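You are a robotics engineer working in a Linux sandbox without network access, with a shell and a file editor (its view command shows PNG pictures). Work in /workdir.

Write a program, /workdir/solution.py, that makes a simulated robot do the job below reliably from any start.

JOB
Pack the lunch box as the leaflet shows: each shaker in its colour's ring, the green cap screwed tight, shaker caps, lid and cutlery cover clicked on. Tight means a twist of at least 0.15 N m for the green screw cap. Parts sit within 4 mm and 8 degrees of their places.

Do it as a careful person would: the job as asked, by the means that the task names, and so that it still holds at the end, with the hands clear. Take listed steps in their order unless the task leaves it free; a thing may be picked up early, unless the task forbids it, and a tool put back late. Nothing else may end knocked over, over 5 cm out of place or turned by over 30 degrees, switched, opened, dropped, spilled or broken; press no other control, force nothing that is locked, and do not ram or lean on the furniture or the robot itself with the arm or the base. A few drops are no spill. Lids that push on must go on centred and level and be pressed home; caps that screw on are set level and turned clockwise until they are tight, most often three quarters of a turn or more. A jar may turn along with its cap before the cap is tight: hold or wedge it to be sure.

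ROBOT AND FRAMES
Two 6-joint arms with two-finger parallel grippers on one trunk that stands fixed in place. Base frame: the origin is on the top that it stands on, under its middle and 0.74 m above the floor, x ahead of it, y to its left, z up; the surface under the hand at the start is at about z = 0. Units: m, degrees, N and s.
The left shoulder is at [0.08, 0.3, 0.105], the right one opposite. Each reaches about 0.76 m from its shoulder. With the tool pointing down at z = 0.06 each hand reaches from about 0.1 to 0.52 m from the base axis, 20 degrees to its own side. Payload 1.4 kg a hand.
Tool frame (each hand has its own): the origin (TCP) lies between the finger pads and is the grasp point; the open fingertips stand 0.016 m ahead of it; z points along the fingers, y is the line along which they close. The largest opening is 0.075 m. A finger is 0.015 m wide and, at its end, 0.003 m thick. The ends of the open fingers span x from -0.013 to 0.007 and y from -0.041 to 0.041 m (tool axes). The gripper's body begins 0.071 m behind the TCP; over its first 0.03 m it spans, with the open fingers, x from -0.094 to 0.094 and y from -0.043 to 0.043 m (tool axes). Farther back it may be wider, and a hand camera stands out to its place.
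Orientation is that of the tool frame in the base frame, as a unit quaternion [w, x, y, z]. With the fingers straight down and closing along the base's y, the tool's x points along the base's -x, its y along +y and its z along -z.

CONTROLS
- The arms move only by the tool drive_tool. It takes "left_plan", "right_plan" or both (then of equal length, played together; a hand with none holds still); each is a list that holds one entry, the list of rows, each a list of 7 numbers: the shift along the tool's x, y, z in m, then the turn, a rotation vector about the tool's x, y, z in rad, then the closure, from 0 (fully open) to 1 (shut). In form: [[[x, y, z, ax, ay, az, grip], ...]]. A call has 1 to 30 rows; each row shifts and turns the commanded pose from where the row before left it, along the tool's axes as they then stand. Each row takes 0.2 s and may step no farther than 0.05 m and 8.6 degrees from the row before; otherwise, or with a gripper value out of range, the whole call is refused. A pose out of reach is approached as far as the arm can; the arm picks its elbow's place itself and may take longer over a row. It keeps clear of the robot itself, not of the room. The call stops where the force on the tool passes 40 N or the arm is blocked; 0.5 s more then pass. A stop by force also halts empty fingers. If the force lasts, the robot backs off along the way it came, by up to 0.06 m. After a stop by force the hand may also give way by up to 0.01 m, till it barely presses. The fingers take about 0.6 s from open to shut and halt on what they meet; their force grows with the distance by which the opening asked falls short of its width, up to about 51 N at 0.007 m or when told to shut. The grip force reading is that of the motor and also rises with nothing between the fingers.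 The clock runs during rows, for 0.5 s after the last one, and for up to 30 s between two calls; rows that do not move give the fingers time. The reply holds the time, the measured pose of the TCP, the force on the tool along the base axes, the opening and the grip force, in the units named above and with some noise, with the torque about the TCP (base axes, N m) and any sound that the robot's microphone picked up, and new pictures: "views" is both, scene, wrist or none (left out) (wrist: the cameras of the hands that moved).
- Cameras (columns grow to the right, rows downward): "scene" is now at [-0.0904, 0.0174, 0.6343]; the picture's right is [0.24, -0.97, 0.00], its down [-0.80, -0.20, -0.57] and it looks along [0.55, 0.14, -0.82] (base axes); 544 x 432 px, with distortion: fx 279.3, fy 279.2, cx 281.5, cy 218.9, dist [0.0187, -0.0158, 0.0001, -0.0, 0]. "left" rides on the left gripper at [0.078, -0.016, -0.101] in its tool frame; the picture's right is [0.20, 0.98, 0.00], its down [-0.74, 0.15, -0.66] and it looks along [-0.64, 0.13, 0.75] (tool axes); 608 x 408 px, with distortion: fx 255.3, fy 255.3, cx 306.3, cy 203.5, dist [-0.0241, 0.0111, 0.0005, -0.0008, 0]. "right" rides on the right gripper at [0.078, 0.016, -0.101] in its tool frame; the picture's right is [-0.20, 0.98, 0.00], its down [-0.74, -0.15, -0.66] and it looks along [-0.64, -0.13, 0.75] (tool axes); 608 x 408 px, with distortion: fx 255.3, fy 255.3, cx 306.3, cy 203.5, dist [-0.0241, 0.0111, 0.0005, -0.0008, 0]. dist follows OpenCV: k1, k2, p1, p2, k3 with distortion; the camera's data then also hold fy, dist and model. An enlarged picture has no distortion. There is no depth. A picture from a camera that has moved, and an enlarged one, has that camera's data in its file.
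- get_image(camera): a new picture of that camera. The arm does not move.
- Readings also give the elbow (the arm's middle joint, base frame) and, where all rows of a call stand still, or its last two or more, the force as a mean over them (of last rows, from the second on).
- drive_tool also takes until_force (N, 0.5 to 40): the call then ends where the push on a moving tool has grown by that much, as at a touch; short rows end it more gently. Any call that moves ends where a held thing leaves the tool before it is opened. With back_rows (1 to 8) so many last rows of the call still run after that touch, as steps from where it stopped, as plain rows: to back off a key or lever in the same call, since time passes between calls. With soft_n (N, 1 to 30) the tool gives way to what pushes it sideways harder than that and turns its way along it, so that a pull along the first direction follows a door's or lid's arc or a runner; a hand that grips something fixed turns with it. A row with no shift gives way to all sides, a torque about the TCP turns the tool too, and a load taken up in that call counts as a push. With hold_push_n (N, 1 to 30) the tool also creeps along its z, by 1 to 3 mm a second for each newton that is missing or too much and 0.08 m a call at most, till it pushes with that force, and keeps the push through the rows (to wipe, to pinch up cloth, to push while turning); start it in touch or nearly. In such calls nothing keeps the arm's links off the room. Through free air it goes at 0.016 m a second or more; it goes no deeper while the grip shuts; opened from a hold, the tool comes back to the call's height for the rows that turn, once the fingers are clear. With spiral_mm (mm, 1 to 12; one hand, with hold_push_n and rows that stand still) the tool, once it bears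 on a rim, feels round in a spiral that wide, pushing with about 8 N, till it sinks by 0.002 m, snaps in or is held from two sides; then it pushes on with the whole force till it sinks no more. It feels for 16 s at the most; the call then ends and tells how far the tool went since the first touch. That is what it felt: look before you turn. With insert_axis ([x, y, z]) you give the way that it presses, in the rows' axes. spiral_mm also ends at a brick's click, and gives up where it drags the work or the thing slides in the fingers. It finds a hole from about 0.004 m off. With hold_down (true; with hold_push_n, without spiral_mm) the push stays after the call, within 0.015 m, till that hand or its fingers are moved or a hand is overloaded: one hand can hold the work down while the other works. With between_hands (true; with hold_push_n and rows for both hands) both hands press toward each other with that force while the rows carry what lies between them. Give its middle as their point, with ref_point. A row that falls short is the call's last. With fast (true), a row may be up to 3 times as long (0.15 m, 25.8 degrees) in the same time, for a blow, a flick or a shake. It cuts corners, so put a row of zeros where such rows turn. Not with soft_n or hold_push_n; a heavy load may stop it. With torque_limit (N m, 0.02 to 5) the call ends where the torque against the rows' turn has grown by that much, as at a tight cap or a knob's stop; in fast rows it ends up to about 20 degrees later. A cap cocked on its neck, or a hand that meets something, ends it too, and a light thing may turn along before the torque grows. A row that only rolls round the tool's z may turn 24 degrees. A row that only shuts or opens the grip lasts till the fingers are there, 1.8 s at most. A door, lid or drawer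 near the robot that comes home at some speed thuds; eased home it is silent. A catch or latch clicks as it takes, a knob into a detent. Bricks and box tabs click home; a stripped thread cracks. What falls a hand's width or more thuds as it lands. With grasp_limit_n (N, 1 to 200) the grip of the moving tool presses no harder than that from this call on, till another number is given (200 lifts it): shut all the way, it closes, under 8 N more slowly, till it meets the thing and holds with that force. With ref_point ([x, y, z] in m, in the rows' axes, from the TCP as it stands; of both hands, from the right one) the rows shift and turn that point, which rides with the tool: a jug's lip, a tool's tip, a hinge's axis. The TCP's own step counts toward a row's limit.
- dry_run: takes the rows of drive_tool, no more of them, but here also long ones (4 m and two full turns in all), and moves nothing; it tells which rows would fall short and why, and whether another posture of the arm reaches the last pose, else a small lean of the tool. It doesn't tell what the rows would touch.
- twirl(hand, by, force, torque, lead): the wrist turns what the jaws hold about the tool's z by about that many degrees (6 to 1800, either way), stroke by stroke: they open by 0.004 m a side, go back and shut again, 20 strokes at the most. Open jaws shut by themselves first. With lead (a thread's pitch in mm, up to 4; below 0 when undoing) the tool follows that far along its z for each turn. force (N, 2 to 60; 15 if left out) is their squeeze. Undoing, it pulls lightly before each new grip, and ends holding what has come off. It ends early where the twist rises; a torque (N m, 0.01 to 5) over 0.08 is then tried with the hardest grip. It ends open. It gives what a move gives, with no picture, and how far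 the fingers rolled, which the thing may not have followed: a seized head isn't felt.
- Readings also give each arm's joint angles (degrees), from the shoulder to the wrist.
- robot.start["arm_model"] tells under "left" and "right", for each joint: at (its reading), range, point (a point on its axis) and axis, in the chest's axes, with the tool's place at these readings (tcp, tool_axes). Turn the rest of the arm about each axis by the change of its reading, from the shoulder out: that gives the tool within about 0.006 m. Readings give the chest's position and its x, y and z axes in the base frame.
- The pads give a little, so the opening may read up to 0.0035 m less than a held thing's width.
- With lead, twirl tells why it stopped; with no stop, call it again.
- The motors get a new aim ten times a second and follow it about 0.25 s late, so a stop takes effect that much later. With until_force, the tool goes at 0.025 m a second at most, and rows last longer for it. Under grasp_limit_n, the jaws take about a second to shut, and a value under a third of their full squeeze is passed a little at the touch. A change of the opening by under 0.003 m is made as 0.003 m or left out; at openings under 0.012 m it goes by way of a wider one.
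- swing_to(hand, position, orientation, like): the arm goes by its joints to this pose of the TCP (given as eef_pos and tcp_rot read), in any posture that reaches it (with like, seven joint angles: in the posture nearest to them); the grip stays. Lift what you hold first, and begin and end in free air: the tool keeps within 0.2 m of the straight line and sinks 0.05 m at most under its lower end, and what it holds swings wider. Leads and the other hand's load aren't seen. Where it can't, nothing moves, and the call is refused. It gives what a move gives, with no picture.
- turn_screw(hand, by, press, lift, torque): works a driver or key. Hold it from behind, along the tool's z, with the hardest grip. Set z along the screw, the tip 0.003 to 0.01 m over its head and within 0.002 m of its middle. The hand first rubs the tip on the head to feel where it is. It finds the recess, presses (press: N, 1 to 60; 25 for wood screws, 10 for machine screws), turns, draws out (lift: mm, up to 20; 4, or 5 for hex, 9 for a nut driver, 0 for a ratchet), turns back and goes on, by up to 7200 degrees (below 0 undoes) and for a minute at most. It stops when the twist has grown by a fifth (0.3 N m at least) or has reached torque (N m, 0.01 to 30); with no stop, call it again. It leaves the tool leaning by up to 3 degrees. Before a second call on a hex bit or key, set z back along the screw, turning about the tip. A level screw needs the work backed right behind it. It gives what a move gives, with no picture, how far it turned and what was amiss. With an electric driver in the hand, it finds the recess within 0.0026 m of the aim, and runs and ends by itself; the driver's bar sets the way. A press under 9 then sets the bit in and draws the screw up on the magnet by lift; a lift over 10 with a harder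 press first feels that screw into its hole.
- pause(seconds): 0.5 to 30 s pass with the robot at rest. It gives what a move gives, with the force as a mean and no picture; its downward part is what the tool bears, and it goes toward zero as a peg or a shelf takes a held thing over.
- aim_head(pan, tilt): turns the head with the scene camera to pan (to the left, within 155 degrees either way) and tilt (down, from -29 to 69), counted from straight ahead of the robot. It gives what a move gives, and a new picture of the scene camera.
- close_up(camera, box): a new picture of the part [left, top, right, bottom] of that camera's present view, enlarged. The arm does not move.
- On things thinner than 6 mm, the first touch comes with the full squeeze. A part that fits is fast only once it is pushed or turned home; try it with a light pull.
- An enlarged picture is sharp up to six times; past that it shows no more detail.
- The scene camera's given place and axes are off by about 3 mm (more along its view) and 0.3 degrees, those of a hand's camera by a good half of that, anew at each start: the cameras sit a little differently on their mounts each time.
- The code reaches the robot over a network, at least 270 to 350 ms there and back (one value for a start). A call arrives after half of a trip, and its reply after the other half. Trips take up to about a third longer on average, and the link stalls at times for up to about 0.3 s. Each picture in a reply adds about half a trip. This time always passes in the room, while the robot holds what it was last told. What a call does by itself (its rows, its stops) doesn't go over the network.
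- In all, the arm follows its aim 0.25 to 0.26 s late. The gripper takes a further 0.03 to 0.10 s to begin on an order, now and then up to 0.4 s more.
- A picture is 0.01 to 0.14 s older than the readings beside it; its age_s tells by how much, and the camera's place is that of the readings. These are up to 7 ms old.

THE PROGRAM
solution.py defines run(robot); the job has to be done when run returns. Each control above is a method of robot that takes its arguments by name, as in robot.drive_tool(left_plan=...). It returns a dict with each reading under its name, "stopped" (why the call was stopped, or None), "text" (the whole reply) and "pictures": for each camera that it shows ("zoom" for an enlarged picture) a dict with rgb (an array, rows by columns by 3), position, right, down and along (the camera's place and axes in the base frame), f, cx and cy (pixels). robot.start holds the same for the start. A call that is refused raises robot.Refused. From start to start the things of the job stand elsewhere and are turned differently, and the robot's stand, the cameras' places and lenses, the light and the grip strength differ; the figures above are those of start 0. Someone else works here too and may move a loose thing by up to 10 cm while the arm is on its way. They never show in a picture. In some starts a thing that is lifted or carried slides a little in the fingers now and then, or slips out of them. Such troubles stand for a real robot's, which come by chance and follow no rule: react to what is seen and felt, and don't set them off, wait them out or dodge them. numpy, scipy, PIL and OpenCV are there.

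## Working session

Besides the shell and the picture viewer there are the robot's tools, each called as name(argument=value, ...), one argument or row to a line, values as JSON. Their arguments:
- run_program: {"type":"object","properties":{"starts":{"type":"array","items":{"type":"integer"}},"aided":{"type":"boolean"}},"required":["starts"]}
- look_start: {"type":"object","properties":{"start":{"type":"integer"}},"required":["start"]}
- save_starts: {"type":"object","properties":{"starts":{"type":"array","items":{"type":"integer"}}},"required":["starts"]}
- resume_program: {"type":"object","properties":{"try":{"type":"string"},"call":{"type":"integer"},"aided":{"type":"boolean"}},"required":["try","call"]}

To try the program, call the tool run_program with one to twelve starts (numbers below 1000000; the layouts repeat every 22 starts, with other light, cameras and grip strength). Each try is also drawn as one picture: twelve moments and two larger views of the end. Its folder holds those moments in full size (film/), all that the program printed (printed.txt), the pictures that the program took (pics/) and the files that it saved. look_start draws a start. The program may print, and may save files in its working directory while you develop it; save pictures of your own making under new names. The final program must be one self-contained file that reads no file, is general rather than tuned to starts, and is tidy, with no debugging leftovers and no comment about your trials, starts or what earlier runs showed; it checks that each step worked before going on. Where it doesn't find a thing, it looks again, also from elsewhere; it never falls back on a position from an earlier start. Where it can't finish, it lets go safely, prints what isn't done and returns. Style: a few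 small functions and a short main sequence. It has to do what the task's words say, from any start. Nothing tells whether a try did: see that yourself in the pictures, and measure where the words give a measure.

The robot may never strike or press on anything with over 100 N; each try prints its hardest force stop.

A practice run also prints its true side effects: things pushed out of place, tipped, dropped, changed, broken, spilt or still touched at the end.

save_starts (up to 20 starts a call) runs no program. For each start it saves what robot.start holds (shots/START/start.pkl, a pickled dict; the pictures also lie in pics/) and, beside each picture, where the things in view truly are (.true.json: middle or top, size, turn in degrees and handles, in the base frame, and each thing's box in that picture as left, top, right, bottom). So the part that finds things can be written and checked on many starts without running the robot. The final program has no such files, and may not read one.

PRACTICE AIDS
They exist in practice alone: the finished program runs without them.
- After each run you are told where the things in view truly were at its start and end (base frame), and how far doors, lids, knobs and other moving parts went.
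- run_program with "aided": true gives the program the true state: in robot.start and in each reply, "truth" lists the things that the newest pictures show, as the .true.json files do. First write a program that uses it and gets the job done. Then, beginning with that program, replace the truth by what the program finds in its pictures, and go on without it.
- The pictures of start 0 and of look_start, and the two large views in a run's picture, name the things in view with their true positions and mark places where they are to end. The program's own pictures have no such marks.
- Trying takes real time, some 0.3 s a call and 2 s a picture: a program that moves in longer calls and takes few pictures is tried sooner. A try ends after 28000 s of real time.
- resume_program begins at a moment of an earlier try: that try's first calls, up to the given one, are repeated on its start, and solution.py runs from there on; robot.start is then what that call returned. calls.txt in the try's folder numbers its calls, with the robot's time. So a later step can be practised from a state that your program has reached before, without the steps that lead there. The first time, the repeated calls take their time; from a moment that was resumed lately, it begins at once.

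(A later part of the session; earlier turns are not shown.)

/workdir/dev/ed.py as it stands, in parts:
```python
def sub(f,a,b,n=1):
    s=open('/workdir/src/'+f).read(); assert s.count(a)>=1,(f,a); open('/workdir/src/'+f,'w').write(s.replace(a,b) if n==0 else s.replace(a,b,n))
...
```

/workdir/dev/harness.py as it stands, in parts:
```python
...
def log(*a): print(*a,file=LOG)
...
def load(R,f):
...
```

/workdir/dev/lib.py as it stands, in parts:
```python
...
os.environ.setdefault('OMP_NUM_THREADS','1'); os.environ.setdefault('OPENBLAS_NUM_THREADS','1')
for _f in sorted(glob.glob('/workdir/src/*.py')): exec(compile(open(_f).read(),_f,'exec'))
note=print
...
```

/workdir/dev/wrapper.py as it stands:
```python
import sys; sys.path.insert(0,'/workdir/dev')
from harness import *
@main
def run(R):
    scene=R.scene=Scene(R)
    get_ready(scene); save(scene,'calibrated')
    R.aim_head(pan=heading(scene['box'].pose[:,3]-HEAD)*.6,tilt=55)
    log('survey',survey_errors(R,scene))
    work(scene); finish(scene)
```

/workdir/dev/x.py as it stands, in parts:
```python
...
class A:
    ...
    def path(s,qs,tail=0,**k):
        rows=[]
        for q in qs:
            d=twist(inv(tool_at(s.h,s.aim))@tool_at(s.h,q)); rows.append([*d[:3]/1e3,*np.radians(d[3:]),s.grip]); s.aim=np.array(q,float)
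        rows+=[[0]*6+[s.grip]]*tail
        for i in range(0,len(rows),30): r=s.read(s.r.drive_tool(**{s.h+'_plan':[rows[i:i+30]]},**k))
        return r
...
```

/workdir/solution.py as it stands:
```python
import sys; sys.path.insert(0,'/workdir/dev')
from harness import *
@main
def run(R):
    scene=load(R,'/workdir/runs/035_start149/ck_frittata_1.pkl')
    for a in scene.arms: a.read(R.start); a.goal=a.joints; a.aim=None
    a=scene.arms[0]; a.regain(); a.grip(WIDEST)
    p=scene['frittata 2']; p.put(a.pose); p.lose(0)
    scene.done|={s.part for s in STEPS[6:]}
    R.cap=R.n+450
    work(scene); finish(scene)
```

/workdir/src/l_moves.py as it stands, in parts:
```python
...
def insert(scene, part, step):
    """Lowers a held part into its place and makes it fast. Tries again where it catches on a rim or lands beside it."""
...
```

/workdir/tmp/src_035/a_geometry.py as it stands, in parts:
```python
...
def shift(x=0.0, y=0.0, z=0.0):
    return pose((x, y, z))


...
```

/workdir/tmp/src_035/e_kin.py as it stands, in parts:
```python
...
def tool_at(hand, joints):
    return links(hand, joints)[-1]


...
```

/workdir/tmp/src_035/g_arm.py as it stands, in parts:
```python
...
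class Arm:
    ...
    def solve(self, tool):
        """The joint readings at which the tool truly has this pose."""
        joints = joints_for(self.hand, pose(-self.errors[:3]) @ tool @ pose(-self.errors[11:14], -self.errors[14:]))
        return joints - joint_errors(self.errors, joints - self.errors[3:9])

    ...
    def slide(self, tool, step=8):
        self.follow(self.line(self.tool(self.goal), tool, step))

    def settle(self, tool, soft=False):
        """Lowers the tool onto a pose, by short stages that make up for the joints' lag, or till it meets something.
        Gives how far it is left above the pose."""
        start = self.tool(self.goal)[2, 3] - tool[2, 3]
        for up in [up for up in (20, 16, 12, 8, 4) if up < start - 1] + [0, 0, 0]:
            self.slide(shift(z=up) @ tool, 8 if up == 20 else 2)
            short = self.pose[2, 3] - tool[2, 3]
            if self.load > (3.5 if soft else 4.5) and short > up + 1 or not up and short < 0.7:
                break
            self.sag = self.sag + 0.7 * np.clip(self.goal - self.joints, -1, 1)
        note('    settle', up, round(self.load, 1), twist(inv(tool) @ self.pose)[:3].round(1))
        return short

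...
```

```bash
cd /workdir; cp dev/wrapper.py solution.py; cat > tmp/ov.py <<'E'
import glob,re,sys,numpy as np,collections
D=collections.defaultdict(list)
for r in sys.argv[1:]:
  for f in glob.glob('runs/%s_*/log.txt'%r):
    last=None
    for l in open(f):
        v=re.findall(r'\[([^\]]*)\]',l)
        if l.strip().startswith('settle'): last=np.array(v[0].split(),float)
        if l.strip().startswith('grasp'):
            n=l.split('[')[0].split()[1]; D[n].append(np.r_[last,np.array(v[0].split(),float)[:3]])
for n,a in D.items():
    a=np.array(a); print('%-9s %3d'%(n,len(a)),'settle z',np.percentile(a[:,2],[0,10,50,90,100]).round(1),'grasp z',np.percentile(a[:,5],[0,10,50,90,100]).round(1),'x',np.percentile(a[:,3],[0,10,50,90,100]).round(1))
E
python3 tmp/ov.py 033 035
```

```text
long       21 settle z [-2.8 -0.6  0.3  2.1  8.3] grasp z [-2.8 -0.8  1.   3.   8.4] x [-1.  -0.4  0.1  0.6  1.8]
short      19 settle z [-0.8 -0.6  0.   0.7  2.2] grasp z [-0.5 -0.3  0.7  1.9  2.3] x [-0.9 -0.3  0.2  0.9  1.4]
frittata   54 settle z [-3.1 -0.4  0.2  2.3  4.7] grasp z [-2.8  0.2  1.2  2.9  5.1] x [-2.2 -0.1  0.5  1.4  4.2]
ice        23 settle z [-1.1 -0.5  0.3  1.8  8.8] grasp z [-1.4 -0.4  1.   2.1  9.8] x [-1.2 -0.3  0.3  0.9  3.1]
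tomato     56 settle z [-3.1 -0.6  0.4  2.8  6.6] grasp z [-3.3  0.2  1.6  3.8  7.2] x [-2.6 -0.6  0.5  1.8  3.2]
pepper     19 settle z [-0.6 -0.4  0.   0.4  0.7] grasp z [-0.8  0.2  0.7  1.7  3.1] x [-0.6 -0.3  0.5  1.2  1.8]
salt       18 settle z [-2.7 -0.6 -0.   0.5  1. ] grasp z [-2.7  0.   1.   1.8  3.7] x [-0.9 -0.4  0.   1.1  2.3]
pot        18 settle z [-0.7 -0.1  0.4  1.7  6. ] grasp z [-0.2  0.4  1.4  2.9  6.6] x [-0.7 -0.2  0.7  1.7  1.9]
black      20 settle z [-1.8 -0.7  0.2  0.8  1.8] grasp z [-1.8 -0.4  0.4  1.4  2.1] x [-1.6 -0.8  0.2  0.8  1.4]
white      19 settle z [-0.3 -0.2  0.2  0.4  1.3] grasp z [-0.1  0.1  0.4  0.8  1.3] x [-0.2 -0.1  0.3  0.6  0.8]
green      19 settle z [-2.8 -0.5  0.1  1.   1.6] grasp z [-2.9 -0.1  0.5  1.8  2.3] x [-0.4 -0.2  0.5  1.3  1.9]
lid        19 settle z [-1.4 -0.4  0.1  1.8  2. ] grasp z [-1.9  0.   0.5  2.   2.4] x [-0.6 -0.3  0.1  0.8  0.9]
spoon      19 settle z [-3.3 -1.9 -0.1  2.1  4.3] grasp z [-3.1 -1.8  1.7  3.4  4.5] x [-2.2 -0.1  0.3  1.3  1.7]
fork       19 settle z [-1.  -0.7 -0.1  2.1  6.6] grasp z [-1.3 -0.6  1.   2.8  9.3] x [-0.5 -0.4 -0.1  0.8  1.5]
cover      19 settle z [-1.2 -0.4  0.1  1.3  1.4] grasp z [-1.2 -0.3  0.4  1.4  1.6] x [-1.3 -0.5  0.2  0.9  2. ]
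box         7 settle z [-0.5 -0.3  0.1  0.9  1.5] grasp z [0.  0.1 0.8 1.3 1.6] x [-0.2 -0.1 -0.1  1.   1.2]
```

```bash
cd /workdir; cat > tmp/ov2.py <<'E'
import sys; sys.path.insert(0,'dev')
from lib import *
np.set_printoptions(precision=1,suppress=True,linewidth=200)
cnt=0
for f in sorted(glob.glob('runs/035_*/lags.pkl')+glob.glob('runs/033_*/lags.pkl'))[::-1]:
    L=pickle.load(open(f,'rb')); 
    for i,(n,h,j0,j1,aim,goal,sense,_,push,rows) in enumerate(L):
        z=tool_at(h,j1)[2,3]; zg=tool_at(h,goal)[2,3]
        if not push and zg<45 and z-zg<-4.2 and i>4 and abs(L[i-1][5]-goal).max()>.05 and tool_at(h,L[i-1][5])[2,3]-zg<6 and (tool_at(h,L[i+1][5])[2,3]>zg-.5):
            cnt+=1
            if cnt<=7:
                print(f[5:17],n,h,goal.round())
                for (n,h,j0,j1,aim,goal,sense,_,push,rows) in L[i-5:i+1]:
                    print('   zg %5.1f dz %5.1f'%(tool_at(h,goal)[2,3],tool_at(h,j1)[2,3]-tool_at(h,goal)[2,3]),'err',(j1-goal)[1:4],'lead',(aim-goal)[1:4],'aim-j',(aim-j1)[1:4],'moved',(j1-j0)[1:4],sense[1:4].astype(int))
print(cnt)
E
python3 tmp/ov2.py
```

```text
035_start146 240 left [38. 40. 70. 58. 98. 30.]
   zg  55.4 dz   2.8 err [-0.4 -0.   0.2] lead [-1.1  0.6 -0.7] aim-j [-0.8  0.6 -0.9] moved [-0.1  3.1 -2.9] [-1  1 -1]
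   zg  51.4 dz   3.0 err [-0.3 -0.1 -0.2] lead [-0.9  0.6 -0.8] aim-j [-0.5  0.7 -0.6] moved [ 0.1  0.8 -1.4] [-1  1 -1]
   zg  47.4 dz   1.1 err [-0.4  0.5 -0.1] lead [-0.6  0.7 -0.7] aim-j [-0.2  0.2 -0.6] moved [-0.1  1.4 -0.7] [-1  1 -1]
   zg  43.4 dz  -3.6 err [ 0.4  0.2 -0.1] lead [ 2.   0.3 -0.6] aim-j [ 1.6  0.2 -0.5] moved [ 0.9  0.5 -0.9] [ 1  1 -1]
   zg  39.4 dz  -2.0 err [ 0.7 -0.8  0.7] lead [ 1.7  0.2 -0.5] aim-j [ 1.   1.  -1.2] moved [ 0.4 -0.2 -0.1] [ 1  1 -1]
   zg  35.5 dz  -4.8 err [ 0.6  0.1 -0.3] lead [ 1.2  0.8 -1. ] aim-j [ 0.6  0.6 -0.7] moved [-0.1  1.7 -1.9] [ 1  1 -1]
035_start144 817 left [ -32.   46.   62.   72.   89. -109.]
   zg  46.4 dz   1.1 err [-0.3  0.3 -0.2] lead [-1.5  0.6 -0.5] aim-j [-1.2  0.3 -0.3] moved [-0.   2.1 -2.2] [-1  1 -1]
   zg  42.4 dz   3.2 err [-0.2 -0.3  0.2] lead [-1.3  0.3 -0.3] aim-j [-1.   0.6 -0.6] moved [ 0.1  0.3 -0.5] [-1  1 -1]
   zg  38.4 dz   1.6 err [-0.3  0.3 -0.5] lead [-1.1  0.5 -0.5] aim-j [-0.8  0.2 -0.1] moved [-0.1  1.4 -1.6] [-1  1 -1]
   zg  34.4 dz   3.6 err [-0.5  0.2 -0.2] lead [-0.9  0.3 -0.2] aim-j [-0.3  0.1 -0. ] moved [-0.2  0.7 -0.6] [-1  1 -1]
   zg  30.4 dz  -6.2 err [ 1.1 -0.5  0.8] lead [ 2.2  0.2 -0.1] aim-j [ 1.2  0.7 -0.9] moved [1.7 0.1 0.1] [ 1  1 -1]
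   zg  26.4 dz  -6.6 err [ 0.9 -0.2 -0.1] lead [ 1.5  0.5 -0.7] aim-j [ 0.6  0.7 -0.6] moved [-0.   1.1 -1.8] [ 1  1 -1]
035_start141 226 left [81. 37. 73. 59. 89. -5.]
   zg  62.3 dz   2.5 err [-0.4  0.  -0. ] lead [-1.4  0.4 -0.5] aim-j [-1.   0.4 -0.5] moved [-0.2  3.1 -3.2] [-1  1 -1]
   zg  58.3 dz  -0.2 err [-0.4  0.6 -0.4] lead [-1.1  0.4 -0.5] aim-j [-0.8 -0.2 -0.1] moved [ 0.   1.4 -1.2] [-1  1 -1]
   zg  54.3 dz   3.9 err [-0.4 -0.2  0.5] lead [-0.9 -0.  -0.2] aim-j [-0.5  0.2 -0.7] moved [ 0. -0.  0.] [-1  1 -1]
   zg  50.3 dz   6.0 err [-0.5 -0.5  0.2] lead [-0.6  0.1 -0.6] aim-j [-0.1  0.6 -0.7] moved [-0.   0.5 -1.2] [-1  1 -1]
   zg  46.3 dz  -9.1 err [ 1.6 -0.5  0.2] lead [ 2.4  0.5 -0.7] aim-j [ 0.8  1.  -0.9] moved [ 2.2  0.8 -0.8] [ 1  1 -1]
   zg  42.3 dz  -9.1 err [ 1.4 -0.3  0.3] lead [ 1.7  0.8 -0.8] aim-j [ 0.3  1.1 -1.1] moved [-0.   1.  -0.7] [ 1  1 -1]
035_start141 293 left [  72.   49.   60.   69.  101. -109.]
   zg  49.0 dz  -1.1 err [-0.2  0.6 -0.5] lead [-1.7  0.8 -0.8] aim-j [-1.5  0.2 -0.3] moved [-1.   7.3 -6.6] [-1  1 -1]
   zg  45.0 dz   0.5 err [-0.3  0.5 -0.3] lead [-1.5  0.3 -0.5] aim-j [-1.2 -0.1 -0.1] moved [-0.1  0.7 -0.8] [-1  1 -1]
   zg  41.0 dz   2.2 err [-0.2 -0.1 -0. ] lead [-1.3  0.  -0.2] aim-j [-1.2  0.1 -0.2] moved [ 0.2  0.2 -0.5] [-1  1 -1]
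   zg  37.0 dz   5.4 err [-0.3 -0.6  0.3] lead [-1.2  0.1 -0.2] aim-j [-0.9  0.7 -0.5] moved [-0.1  0.4 -0.5] [-1  1 -1]
   zg  33.0 dz   2.7 err [-0.4  0.2 -0.3] lead [-1.   0.5 -0.4] aim-j [-0.6  0.3 -0.2] moved [-0.   1.6 -1.4] [-1  1 -1]
   zg  29.0 dz  -4.9 err [ 0.6  0.  -0. ] lead [ 2.   0.3 -0.2] aim-j [ 1.4  0.3 -0.2] moved [ 1.2  0.5 -0.6] [ 1  1 -1]
033_start123 850 left [-46.  56.  41.  70.  92.  15.]
   zg  55.9 dz  -1.6 err [-0.9  2.1 -1.4] lead [-2.2  1.7 -1.6] aim-j [-1.3 -0.4 -0.2] moved [-1.8  5.5 -3.8] [-1  1 -1]
   zg  51.9 dz  -0.3 err [-0.4  0.9 -0.5] lead [-1.6  1.  -0.9] aim-j [-1.2  0.1 -0.4] moved [-0.1  0.7 -0.5] [-1  1 -1]
   zg  47.9 dz   3.6 err [-0.2 -0.4  0.2] lead [-1.3  0.4 -0.5] aim-j [-1.1  0.8 -0.7] moved [-0.2  0.4 -0.6] [-1  1 -1]
   zg  43.8 dz  -5.6 err [-0.   1.3 -0.4] lead [-1.2  0.7 -0.7] aim-j [-1.1 -0.7 -0.3] moved [-0.2  3.3 -1.9] [-1  1 -1]
   zg  39.8 dz   2.0 err [ 0.3 -1.   0.8] lead [-1.1 -0.  -0.4] aim-j [-1.4  1.  -1.2] moved [ 0.1 -0.9  0. ] [-1  1 -1]
   zg  35.8 dz  -4.5 err [ 0.4  0.3 -0.2] lead [-1.3  0.7 -0.9] aim-j [-1.7  0.4 -0.7] moved [-0.1  2.7 -2.1] [-1  1 -1]
033_start120 343 right [30. 43. 67. 45. 91.  1.]
   zg  50.8 dz   6.9 err [-0.4 -0.8  0.8] lead [-1.5  0.6 -0.7] aim-j [-1.1  1.4 -1.5] moved [-0.1  2.  -2.3] [-1  1 -1]
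   zg  46.8 dz   0.2 err [-0.4  0.8 -0.7] lead [-1.2  1.2 -1.3] aim-j [-0.8  0.4 -0.6] moved [ 0.   2.4 -2.4] [-1  1 -1]
   zg  42.8 dz  -0.1 err [-0.5  1.  -0.8] lead [-1.   0.7 -0.8] aim-j [-0.4 -0.4  0. ] moved [-0.1  1.1 -0.9] [-1  1 -1]
   zg  38.9 dz  -8.5 err [ 1.  -0.1  0.4] lead [ 2.2 -0.  -0.2] aim-j [ 1.3  0.  -0.6] moved [ 1.6 -0.3  0.3] [ 1  1 -1]
   zg  34.9 dz  -4.4 err [ 0.7 -0.5  0.7] lead [ 1.6  0.  -0.5] aim-j [ 0.8  0.5 -1.2] moved [-0.1  0.3 -0.6] [ 1  1 -1]
   zg  30.9 dz  -4.4 err [ 0.6 -0.1 -0.3] lead [ 1.   0.4 -1. ] aim-j [ 0.4  0.5 -0.6] moved [-0.   1.1 -1.8] [ 1  1 -1]
033_start120 436 left [78. 40. 71. 69. 90. 47.]
   zg  58.4 dz  -0.4 err [-0.1  0.3 -0.2] lead [-1.4  0.5 -0.5] aim-j [-1.2  0.2 -0.2] moved [-0.   5.4 -5.1] [-1  1 -1]
   zg  54.4 dz   3.4 err [-0.2 -0.4  0.6] lead [-1.3  0.3 -0.3] aim-j [-1.   0.8 -0.9] moved [-0.   0.1 -0.1] [-1  1 -1]
   zg  50.4 dz   2.2 err [-0.4  0.1 -0.3] lead [-1.1  0.6 -0.7] aim-j [-0.7  0.6 -0.5] moved [-0.1  1.3 -1.7] [-1  1 -1]
   zg  46.4 dz   1.6 err [-0.6  0.5 -0.4] lead [-0.8  0.6 -0.5] aim-j [-0.3  0.1 -0.1] moved [-0.1  1.2 -1. ] [-1  1 -1]
   zg  42.4 dz  -6.0 err [ 1.1 -0.4  0.2] lead [ 2.1  0.2 -0.3] aim-j [ 1.   0.6 -0.5] moved [ 1.7 -0.1 -0.2] [ 1  1 -1]
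   zg  38.4 dz  -6.0 err [ 0.9 -0.1  0.1] lead [ 1.4  0.5 -0.4] aim-j [ 0.4  0.6 -0.5] moved [-0.  1. -1.] [ 1  1 -1]
9
```

```bash
cd /workdir; cat > tmp/e4.py <<'E'
import sys; sys.path.insert(0,'dev')
from ed import *
sub('g_arm.py',"""            self.slide(shift(z=up) @ tool, 8 if up == 20 else 2)
""","""            turning_back = self.sense * (self.solve(shift(z=up) @ tool) - self.goal) < -0.03
            self.sag = self.sag * ~turning_back
            self.slide(shift(z=up) @ tool, 8 if up == 20 else 2)
""")
E
python3 tmp/e4.py; cat tmp/margins.py | head -30; cat tmp/runcal.sh; nproc; (for n in 3 9; do python3 tmp/dry.py $n 2>&1 | tail -4 | cut -c1-200; done); rm -rf fits log.txt
```

```text
import sys; sys.path.insert(0,'dev')
from replay import *
_s=G['search']; _p=G['pick_out']; cur={}
def search(views,kind,*a):
    f=_s(views,kind,*a); p=cur.get('p')
    if p is not None and p.kind is kind and p.kind.holds:
        T=cur['R'].truth.get(TRUE.get(p.name.rstrip(' 123'),p.name),[])
        ok=[any(apart(at,truth_pose(t))<25 for t in T) for m,at in f]
        a=max([m for (m,_),o in zip(f,ok) if o],default=0); b=max([(m,*at[:2,3].round()) for (m,at),o in zip(f,ok) if not o],default=(0,))
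        if T and (a<0.62 or b[0]>a-0.15 or b[0]>0.5): out.append('%s %.2f/%.2f%s'%(p.name,a,b[0],tuple(map(int,b[1:])) if b[0]>0.4 else ''))
    return f
def pick_out(scene,part,*a): cur['p']=part; return _p(scene,part,*a)
G.update(search=search,pick_out=pick_out)
for run in sys.argv[1:]:
    R,sc=start(run); cur['R']=R; out=[]
    survey(sc,sc.parts.values(),[PARKED])
    print(run[-12:],'; '.join(out),[n for n,p in sc.parts.items() if not p.known],flush=True)
(timeout 560 python3 tmp/cal_eval.py runs/033_start11[0-4] > tmp/cal_a.txt 2>&1 &  timeout 560 python3 tmp/cal_eval.py runs/033_start115 runs/033_start12* > tmp/cal_b.txt 2>&1; wait); sed 's/np.int64//g;s/np.float64//g;s/[()]//g' tmp/cal_a.txt tmp/cal_b.txt | grep -v "^   t"
2
3 [ 221.  465. -167.] 17s 460 calls ?pepper shaker !!room [-12. -24.  -0.  -0.   0. -20.] [35.  0.] left 0 | longD 2 l12.0 | shortD 5 l24.0 | F1 4 l12.0 | F2 4 l0.0 | ice pack 4 l0.0 | T1 1 l0.0 | T2 
9 [305. 270. -91.] 21s 522 calls | longD 2 l12.0 | shortD 6 l24.0 | F1 4 l12.0 | F2 4 l0.0 | ice pack 6 l12.0 | T1 1 l0.0 | T2 3 l-12.0 | T3 1 l12.0 | pepper 19 l45.0* | pepper 2 l0.0 | salt 0 l0.0 | 
```

```bash
cd /workdir; time python3 tmp/margins.py runs/035_start1{38,39,40,41,44,46} runs/033_start11{0,1,3,4} 2>&1 | tail -30 | cut -c1-220; rm -rf fits log.txt
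```

```text
Traceback (most recent call last):
  File "/workdir/tmp/margins.py", line 16, in <module>
    survey(sc,sc.parts.values(),[PARKED])
    ~~~~~~^^^^^^^^^^^^^^^^^^^^^^^^^^^^^^^
  File "/workdir/src/h_scene.py", line 169, in survey
    find(scene, [part], views, surer)
    ~~~~^^^^^^^^^^^^^^^^^^^^^^^^^^^^^
  File "/workdir/src/h_scene.py", line 118, in find
    if not part.known and (at := pick_out(scene, part, views, *zone)) is not None:
                                 ~~~~~~~~^^^^^^^^^^^^^^^^^^^^^^^^^^^
  File "/workdir/tmp/margins.py", line 12, in pick_out
    def pick_out(scene,part,*a): cur['p']=part; return _p(scene,part,*a)
                                                       ~~^^^^^^^^^^^^^^^
  File "/workdir/src/h_scene.py", line 105, in pick_out
    for merit, at, view in search(views, shape, part.footing[2, 3], np.array(around), radius, taken, scene.bodies(part) * part.adrift):
                           ~~~~~~^^^^^^^^^^^^^^^^^^^^^^^^^^^^^^^^^^^^^^^^^^^^^^^^^^^^^^^^^^^^^^^^^^^^^^^^^^^^^^^^^^^^^^^^^^^^^^^^^^^^^
  File "/workdir/tmp/margins.py", line 8, in search
    ok=[any(apart(at,truth_pose(t))<25 for t in T) for m,at in f]
                                                       ^^^^
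ValueError: too many values to unpack (expected 2)
real	0m1.694s
user	0m1.607s
sys	0m0.068s
```

```bash
cd /workdir; sed -i 's/for m,at in f\]/for m,at,_ in f]/; s/for (m,_),o in zip/for (m,_,_),o in zip/; s/for (m,at),o in zip/for (m,at,_),o in zip/' tmp/margins.py; time python3 tmp/margins.py runs/035_start1{38,39,40,41,44,46,47,48,49,50} runs/033_start11{0,1,2,3,4,5} runs/033_start12? 2>&1 | tail -30 | cut -c1-220; rm -rf fits log.txt
```

```text
035_start138 box 0.84/0.59(202, 724); tomato 3 0.47/0.00; salt shaker 0.70/0.51(129, -28); white cap 0.94/0.58(470, 318); fork 0.83/0.56(420, 611) []
035_start139 box 0.77/0.64(337, 89); ice pack 0.96/0.54(291, -82); white cap 0.95/0.50(452, 211); fork 0.81/0.62(412, 409) []
035_start140 box 0.74/0.59(262, 325); lid 0.74/0.52(232, 280); cover 0.92/0.64(478, 73); white cap 0.89/0.56(448, 2) []
035_start141 tomato 3 0.60/0.00; white cap 0.96/0.61(438, 324); black cap 0.82/0.51(607, -736) []
035_start144 box 0.86/0.56(143, 657); tomato 3 0.58/0.00; white cap 0.98/0.54(467, 459) []
035_start146 box 0.88/0.52(195, 665); ice pack 0.94/0.52(228, 133); white cap 0.92/0.52(452, 436) []
035_start147 ice pack 0.88/0.52(287, 19); white cap 0.91/0.58(465, 310) []
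035_start148 frittata 1 0.85/0.52(501, -206); frittata 2 0.73/0.52(501, -206); pepper shaker 0.00/0.36; white cap 0.00/0.63(385, 422); black cap 0.91/0.51(504, -475); fork 0.85/0.51(282, 778) ['pepper shaker']
035_start149 ice pack 0.77/0.51(108, 140); frittata 2 0.61/0.34; tomato 3 0.58/0.00; white cap 0.83/0.60(464, 402); black cap 0.89/0.52(612, -682) []
035_start150 box 0.69/0.57(226, 494); white cap 0.90/0.57(478, 110) []
033_start110 lid 0.95/0.54(227, 635); tomato 3 0.60/0.27; white cap 0.92/0.54(455, 310); fork 0.85/0.50(439, 508) []
033_start111 box 0.80/0.57(216, 535); ice pack 0.85/0.60(272, -18); tomato 3 0.48/0.00; white cap 0.90/0.58(472, 335) []
033_start112 box 0.84/0.62(274, 368); cover 0.93/0.56(526, 693); ice pack 0.92/0.59(279, 87); tomato 3 0.59/0.00; white cap 0.84/0.61(427, 319); black cap 0.92/0.54(615, -522) []
033_start113 box 0.78/0.57(133, 709); lid 0.94/0.51(196, 739); ice pack 0.87/0.57(304, 145); pepper shaker 0.44/0.32; white cap 0.95/0.56(357, 344); black cap 0.86/0.64(606, -523) ['pepper shaker']
033_start114 box 0.89/0.69(261, 172); lid 0.80/0.62(324, 154); ice pack 0.87/0.58(315, -383); tomato 3 0.53/0.00; pepper shaker 0.60/0.35; white cap 0.88/0.62(445, -121); fork 0.78/0.60(425, 106) []
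033_start115 box 0.74/0.54(283, 164); white cap 0.97/0.60(449, 240) []
033_start120 box 0.79/0.65(334, 117); ice pack 0.96/0.56(254, -98); white cap 0.97/0.57(471, 204); fork 0.84/0.59(453, 391) []
033_start121 box 0.73/0.58(349, -2); lid 0.84/0.53(253, 371); ice pack 0.94/0.50(134, -115); white cap 0.92/0.51(481, 20); fork 0.87/0.56(439, 310) []
033_start123 box 0.81/0.54(127, 725); cover 0.87/0.52(577, -258); ice pack 0.84/0.53(614, 102); tomato 3 0.51/0.00; white cap 0.93/0.52(456, 486) []
033_start129 box 0.81/0.64(357, 127); lid 0.86/0.51(256, 389); cover 0.90/0.59(490, 87); white cap 0.90/0.57(459, 63) []
real	2m27.821s
user	2m26.946s
sys	0m0.371s
```

```bash
cd /workdir; sed -i "s#glob.glob('/workdir/src/\*.py')#glob.glob(os.environ.get('SRC','/workdir/src')+'/*.py')#" dev/lib.py; SRC=/workdir/tmp/src_035 python3 tmp/margins.py runs/035_start1{38,48} runs/033_start113 2>&1 | cut -c1-220; rm -rf fits log.txt; grep -n "survey\|Trouble" runs/035_start148/log.txt runs/033_start113/log.txt | cut -c1-250
```

```text
035_start138 box 0.84/0.59(202, 724); frittata 1 0.91/0.58(308, -118); frittata 2 0.87/0.58(394, -118); tomato 3 0.47/0.23; salt shaker 0.70/0.51(129, -28); white cap 0.94/0.58(470, 318); fork 0.83/0.56(420, 611) []
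035_start148 pepper shaker 0.00/0.36; white cap 0.00/0.63(385, 422); black cap 0.91/0.51(504, -475); fork 0.85/0.51(282, 778) ['pepper shaker']
033_start113 box 0.78/0.57(133, 709); lid 0.94/0.51(196, 739); ice pack 0.87/0.57(304, 145); frittata 1 0.83/0.55(299, -16); frittata 2 0.76/0.55(299, -16); pepper shaker 0.44/0.32; white cap 0.95/0.56(357, 344); black c
runs/035_start148/log.txt:8:survey (array([2.7, 1.3]), {'frittata 2': array([-0.,  0., -5., -1.]), 'tomato 1': array([ 1., -0., -6.,  0.]), 'green cap': array([-3.,  6.,  0.,  0.]), 'white cap': array([428.,  -0.,   0.,   0.])})
runs/035_start148/log.txt:239:Trouble: the white cap is not where it was
runs/033_start113/log.txt:8:survey (array([ 0.5, -0.9]), {'lid': array([-3.,  6.,  0.,  0.]), 'tomato 2': array([134., -52.,  -1.,   0.]), 'pepper shaker': 'MISSING'})
runs/033_start113/log.txt:180:Trouble: not found: pepper shaker
runs/033_start113/log.txt:183:Trouble: not found: pepper shaker
runs/033_start113/log.txt:278:Trouble: the left arm was stopped: out of reach
```

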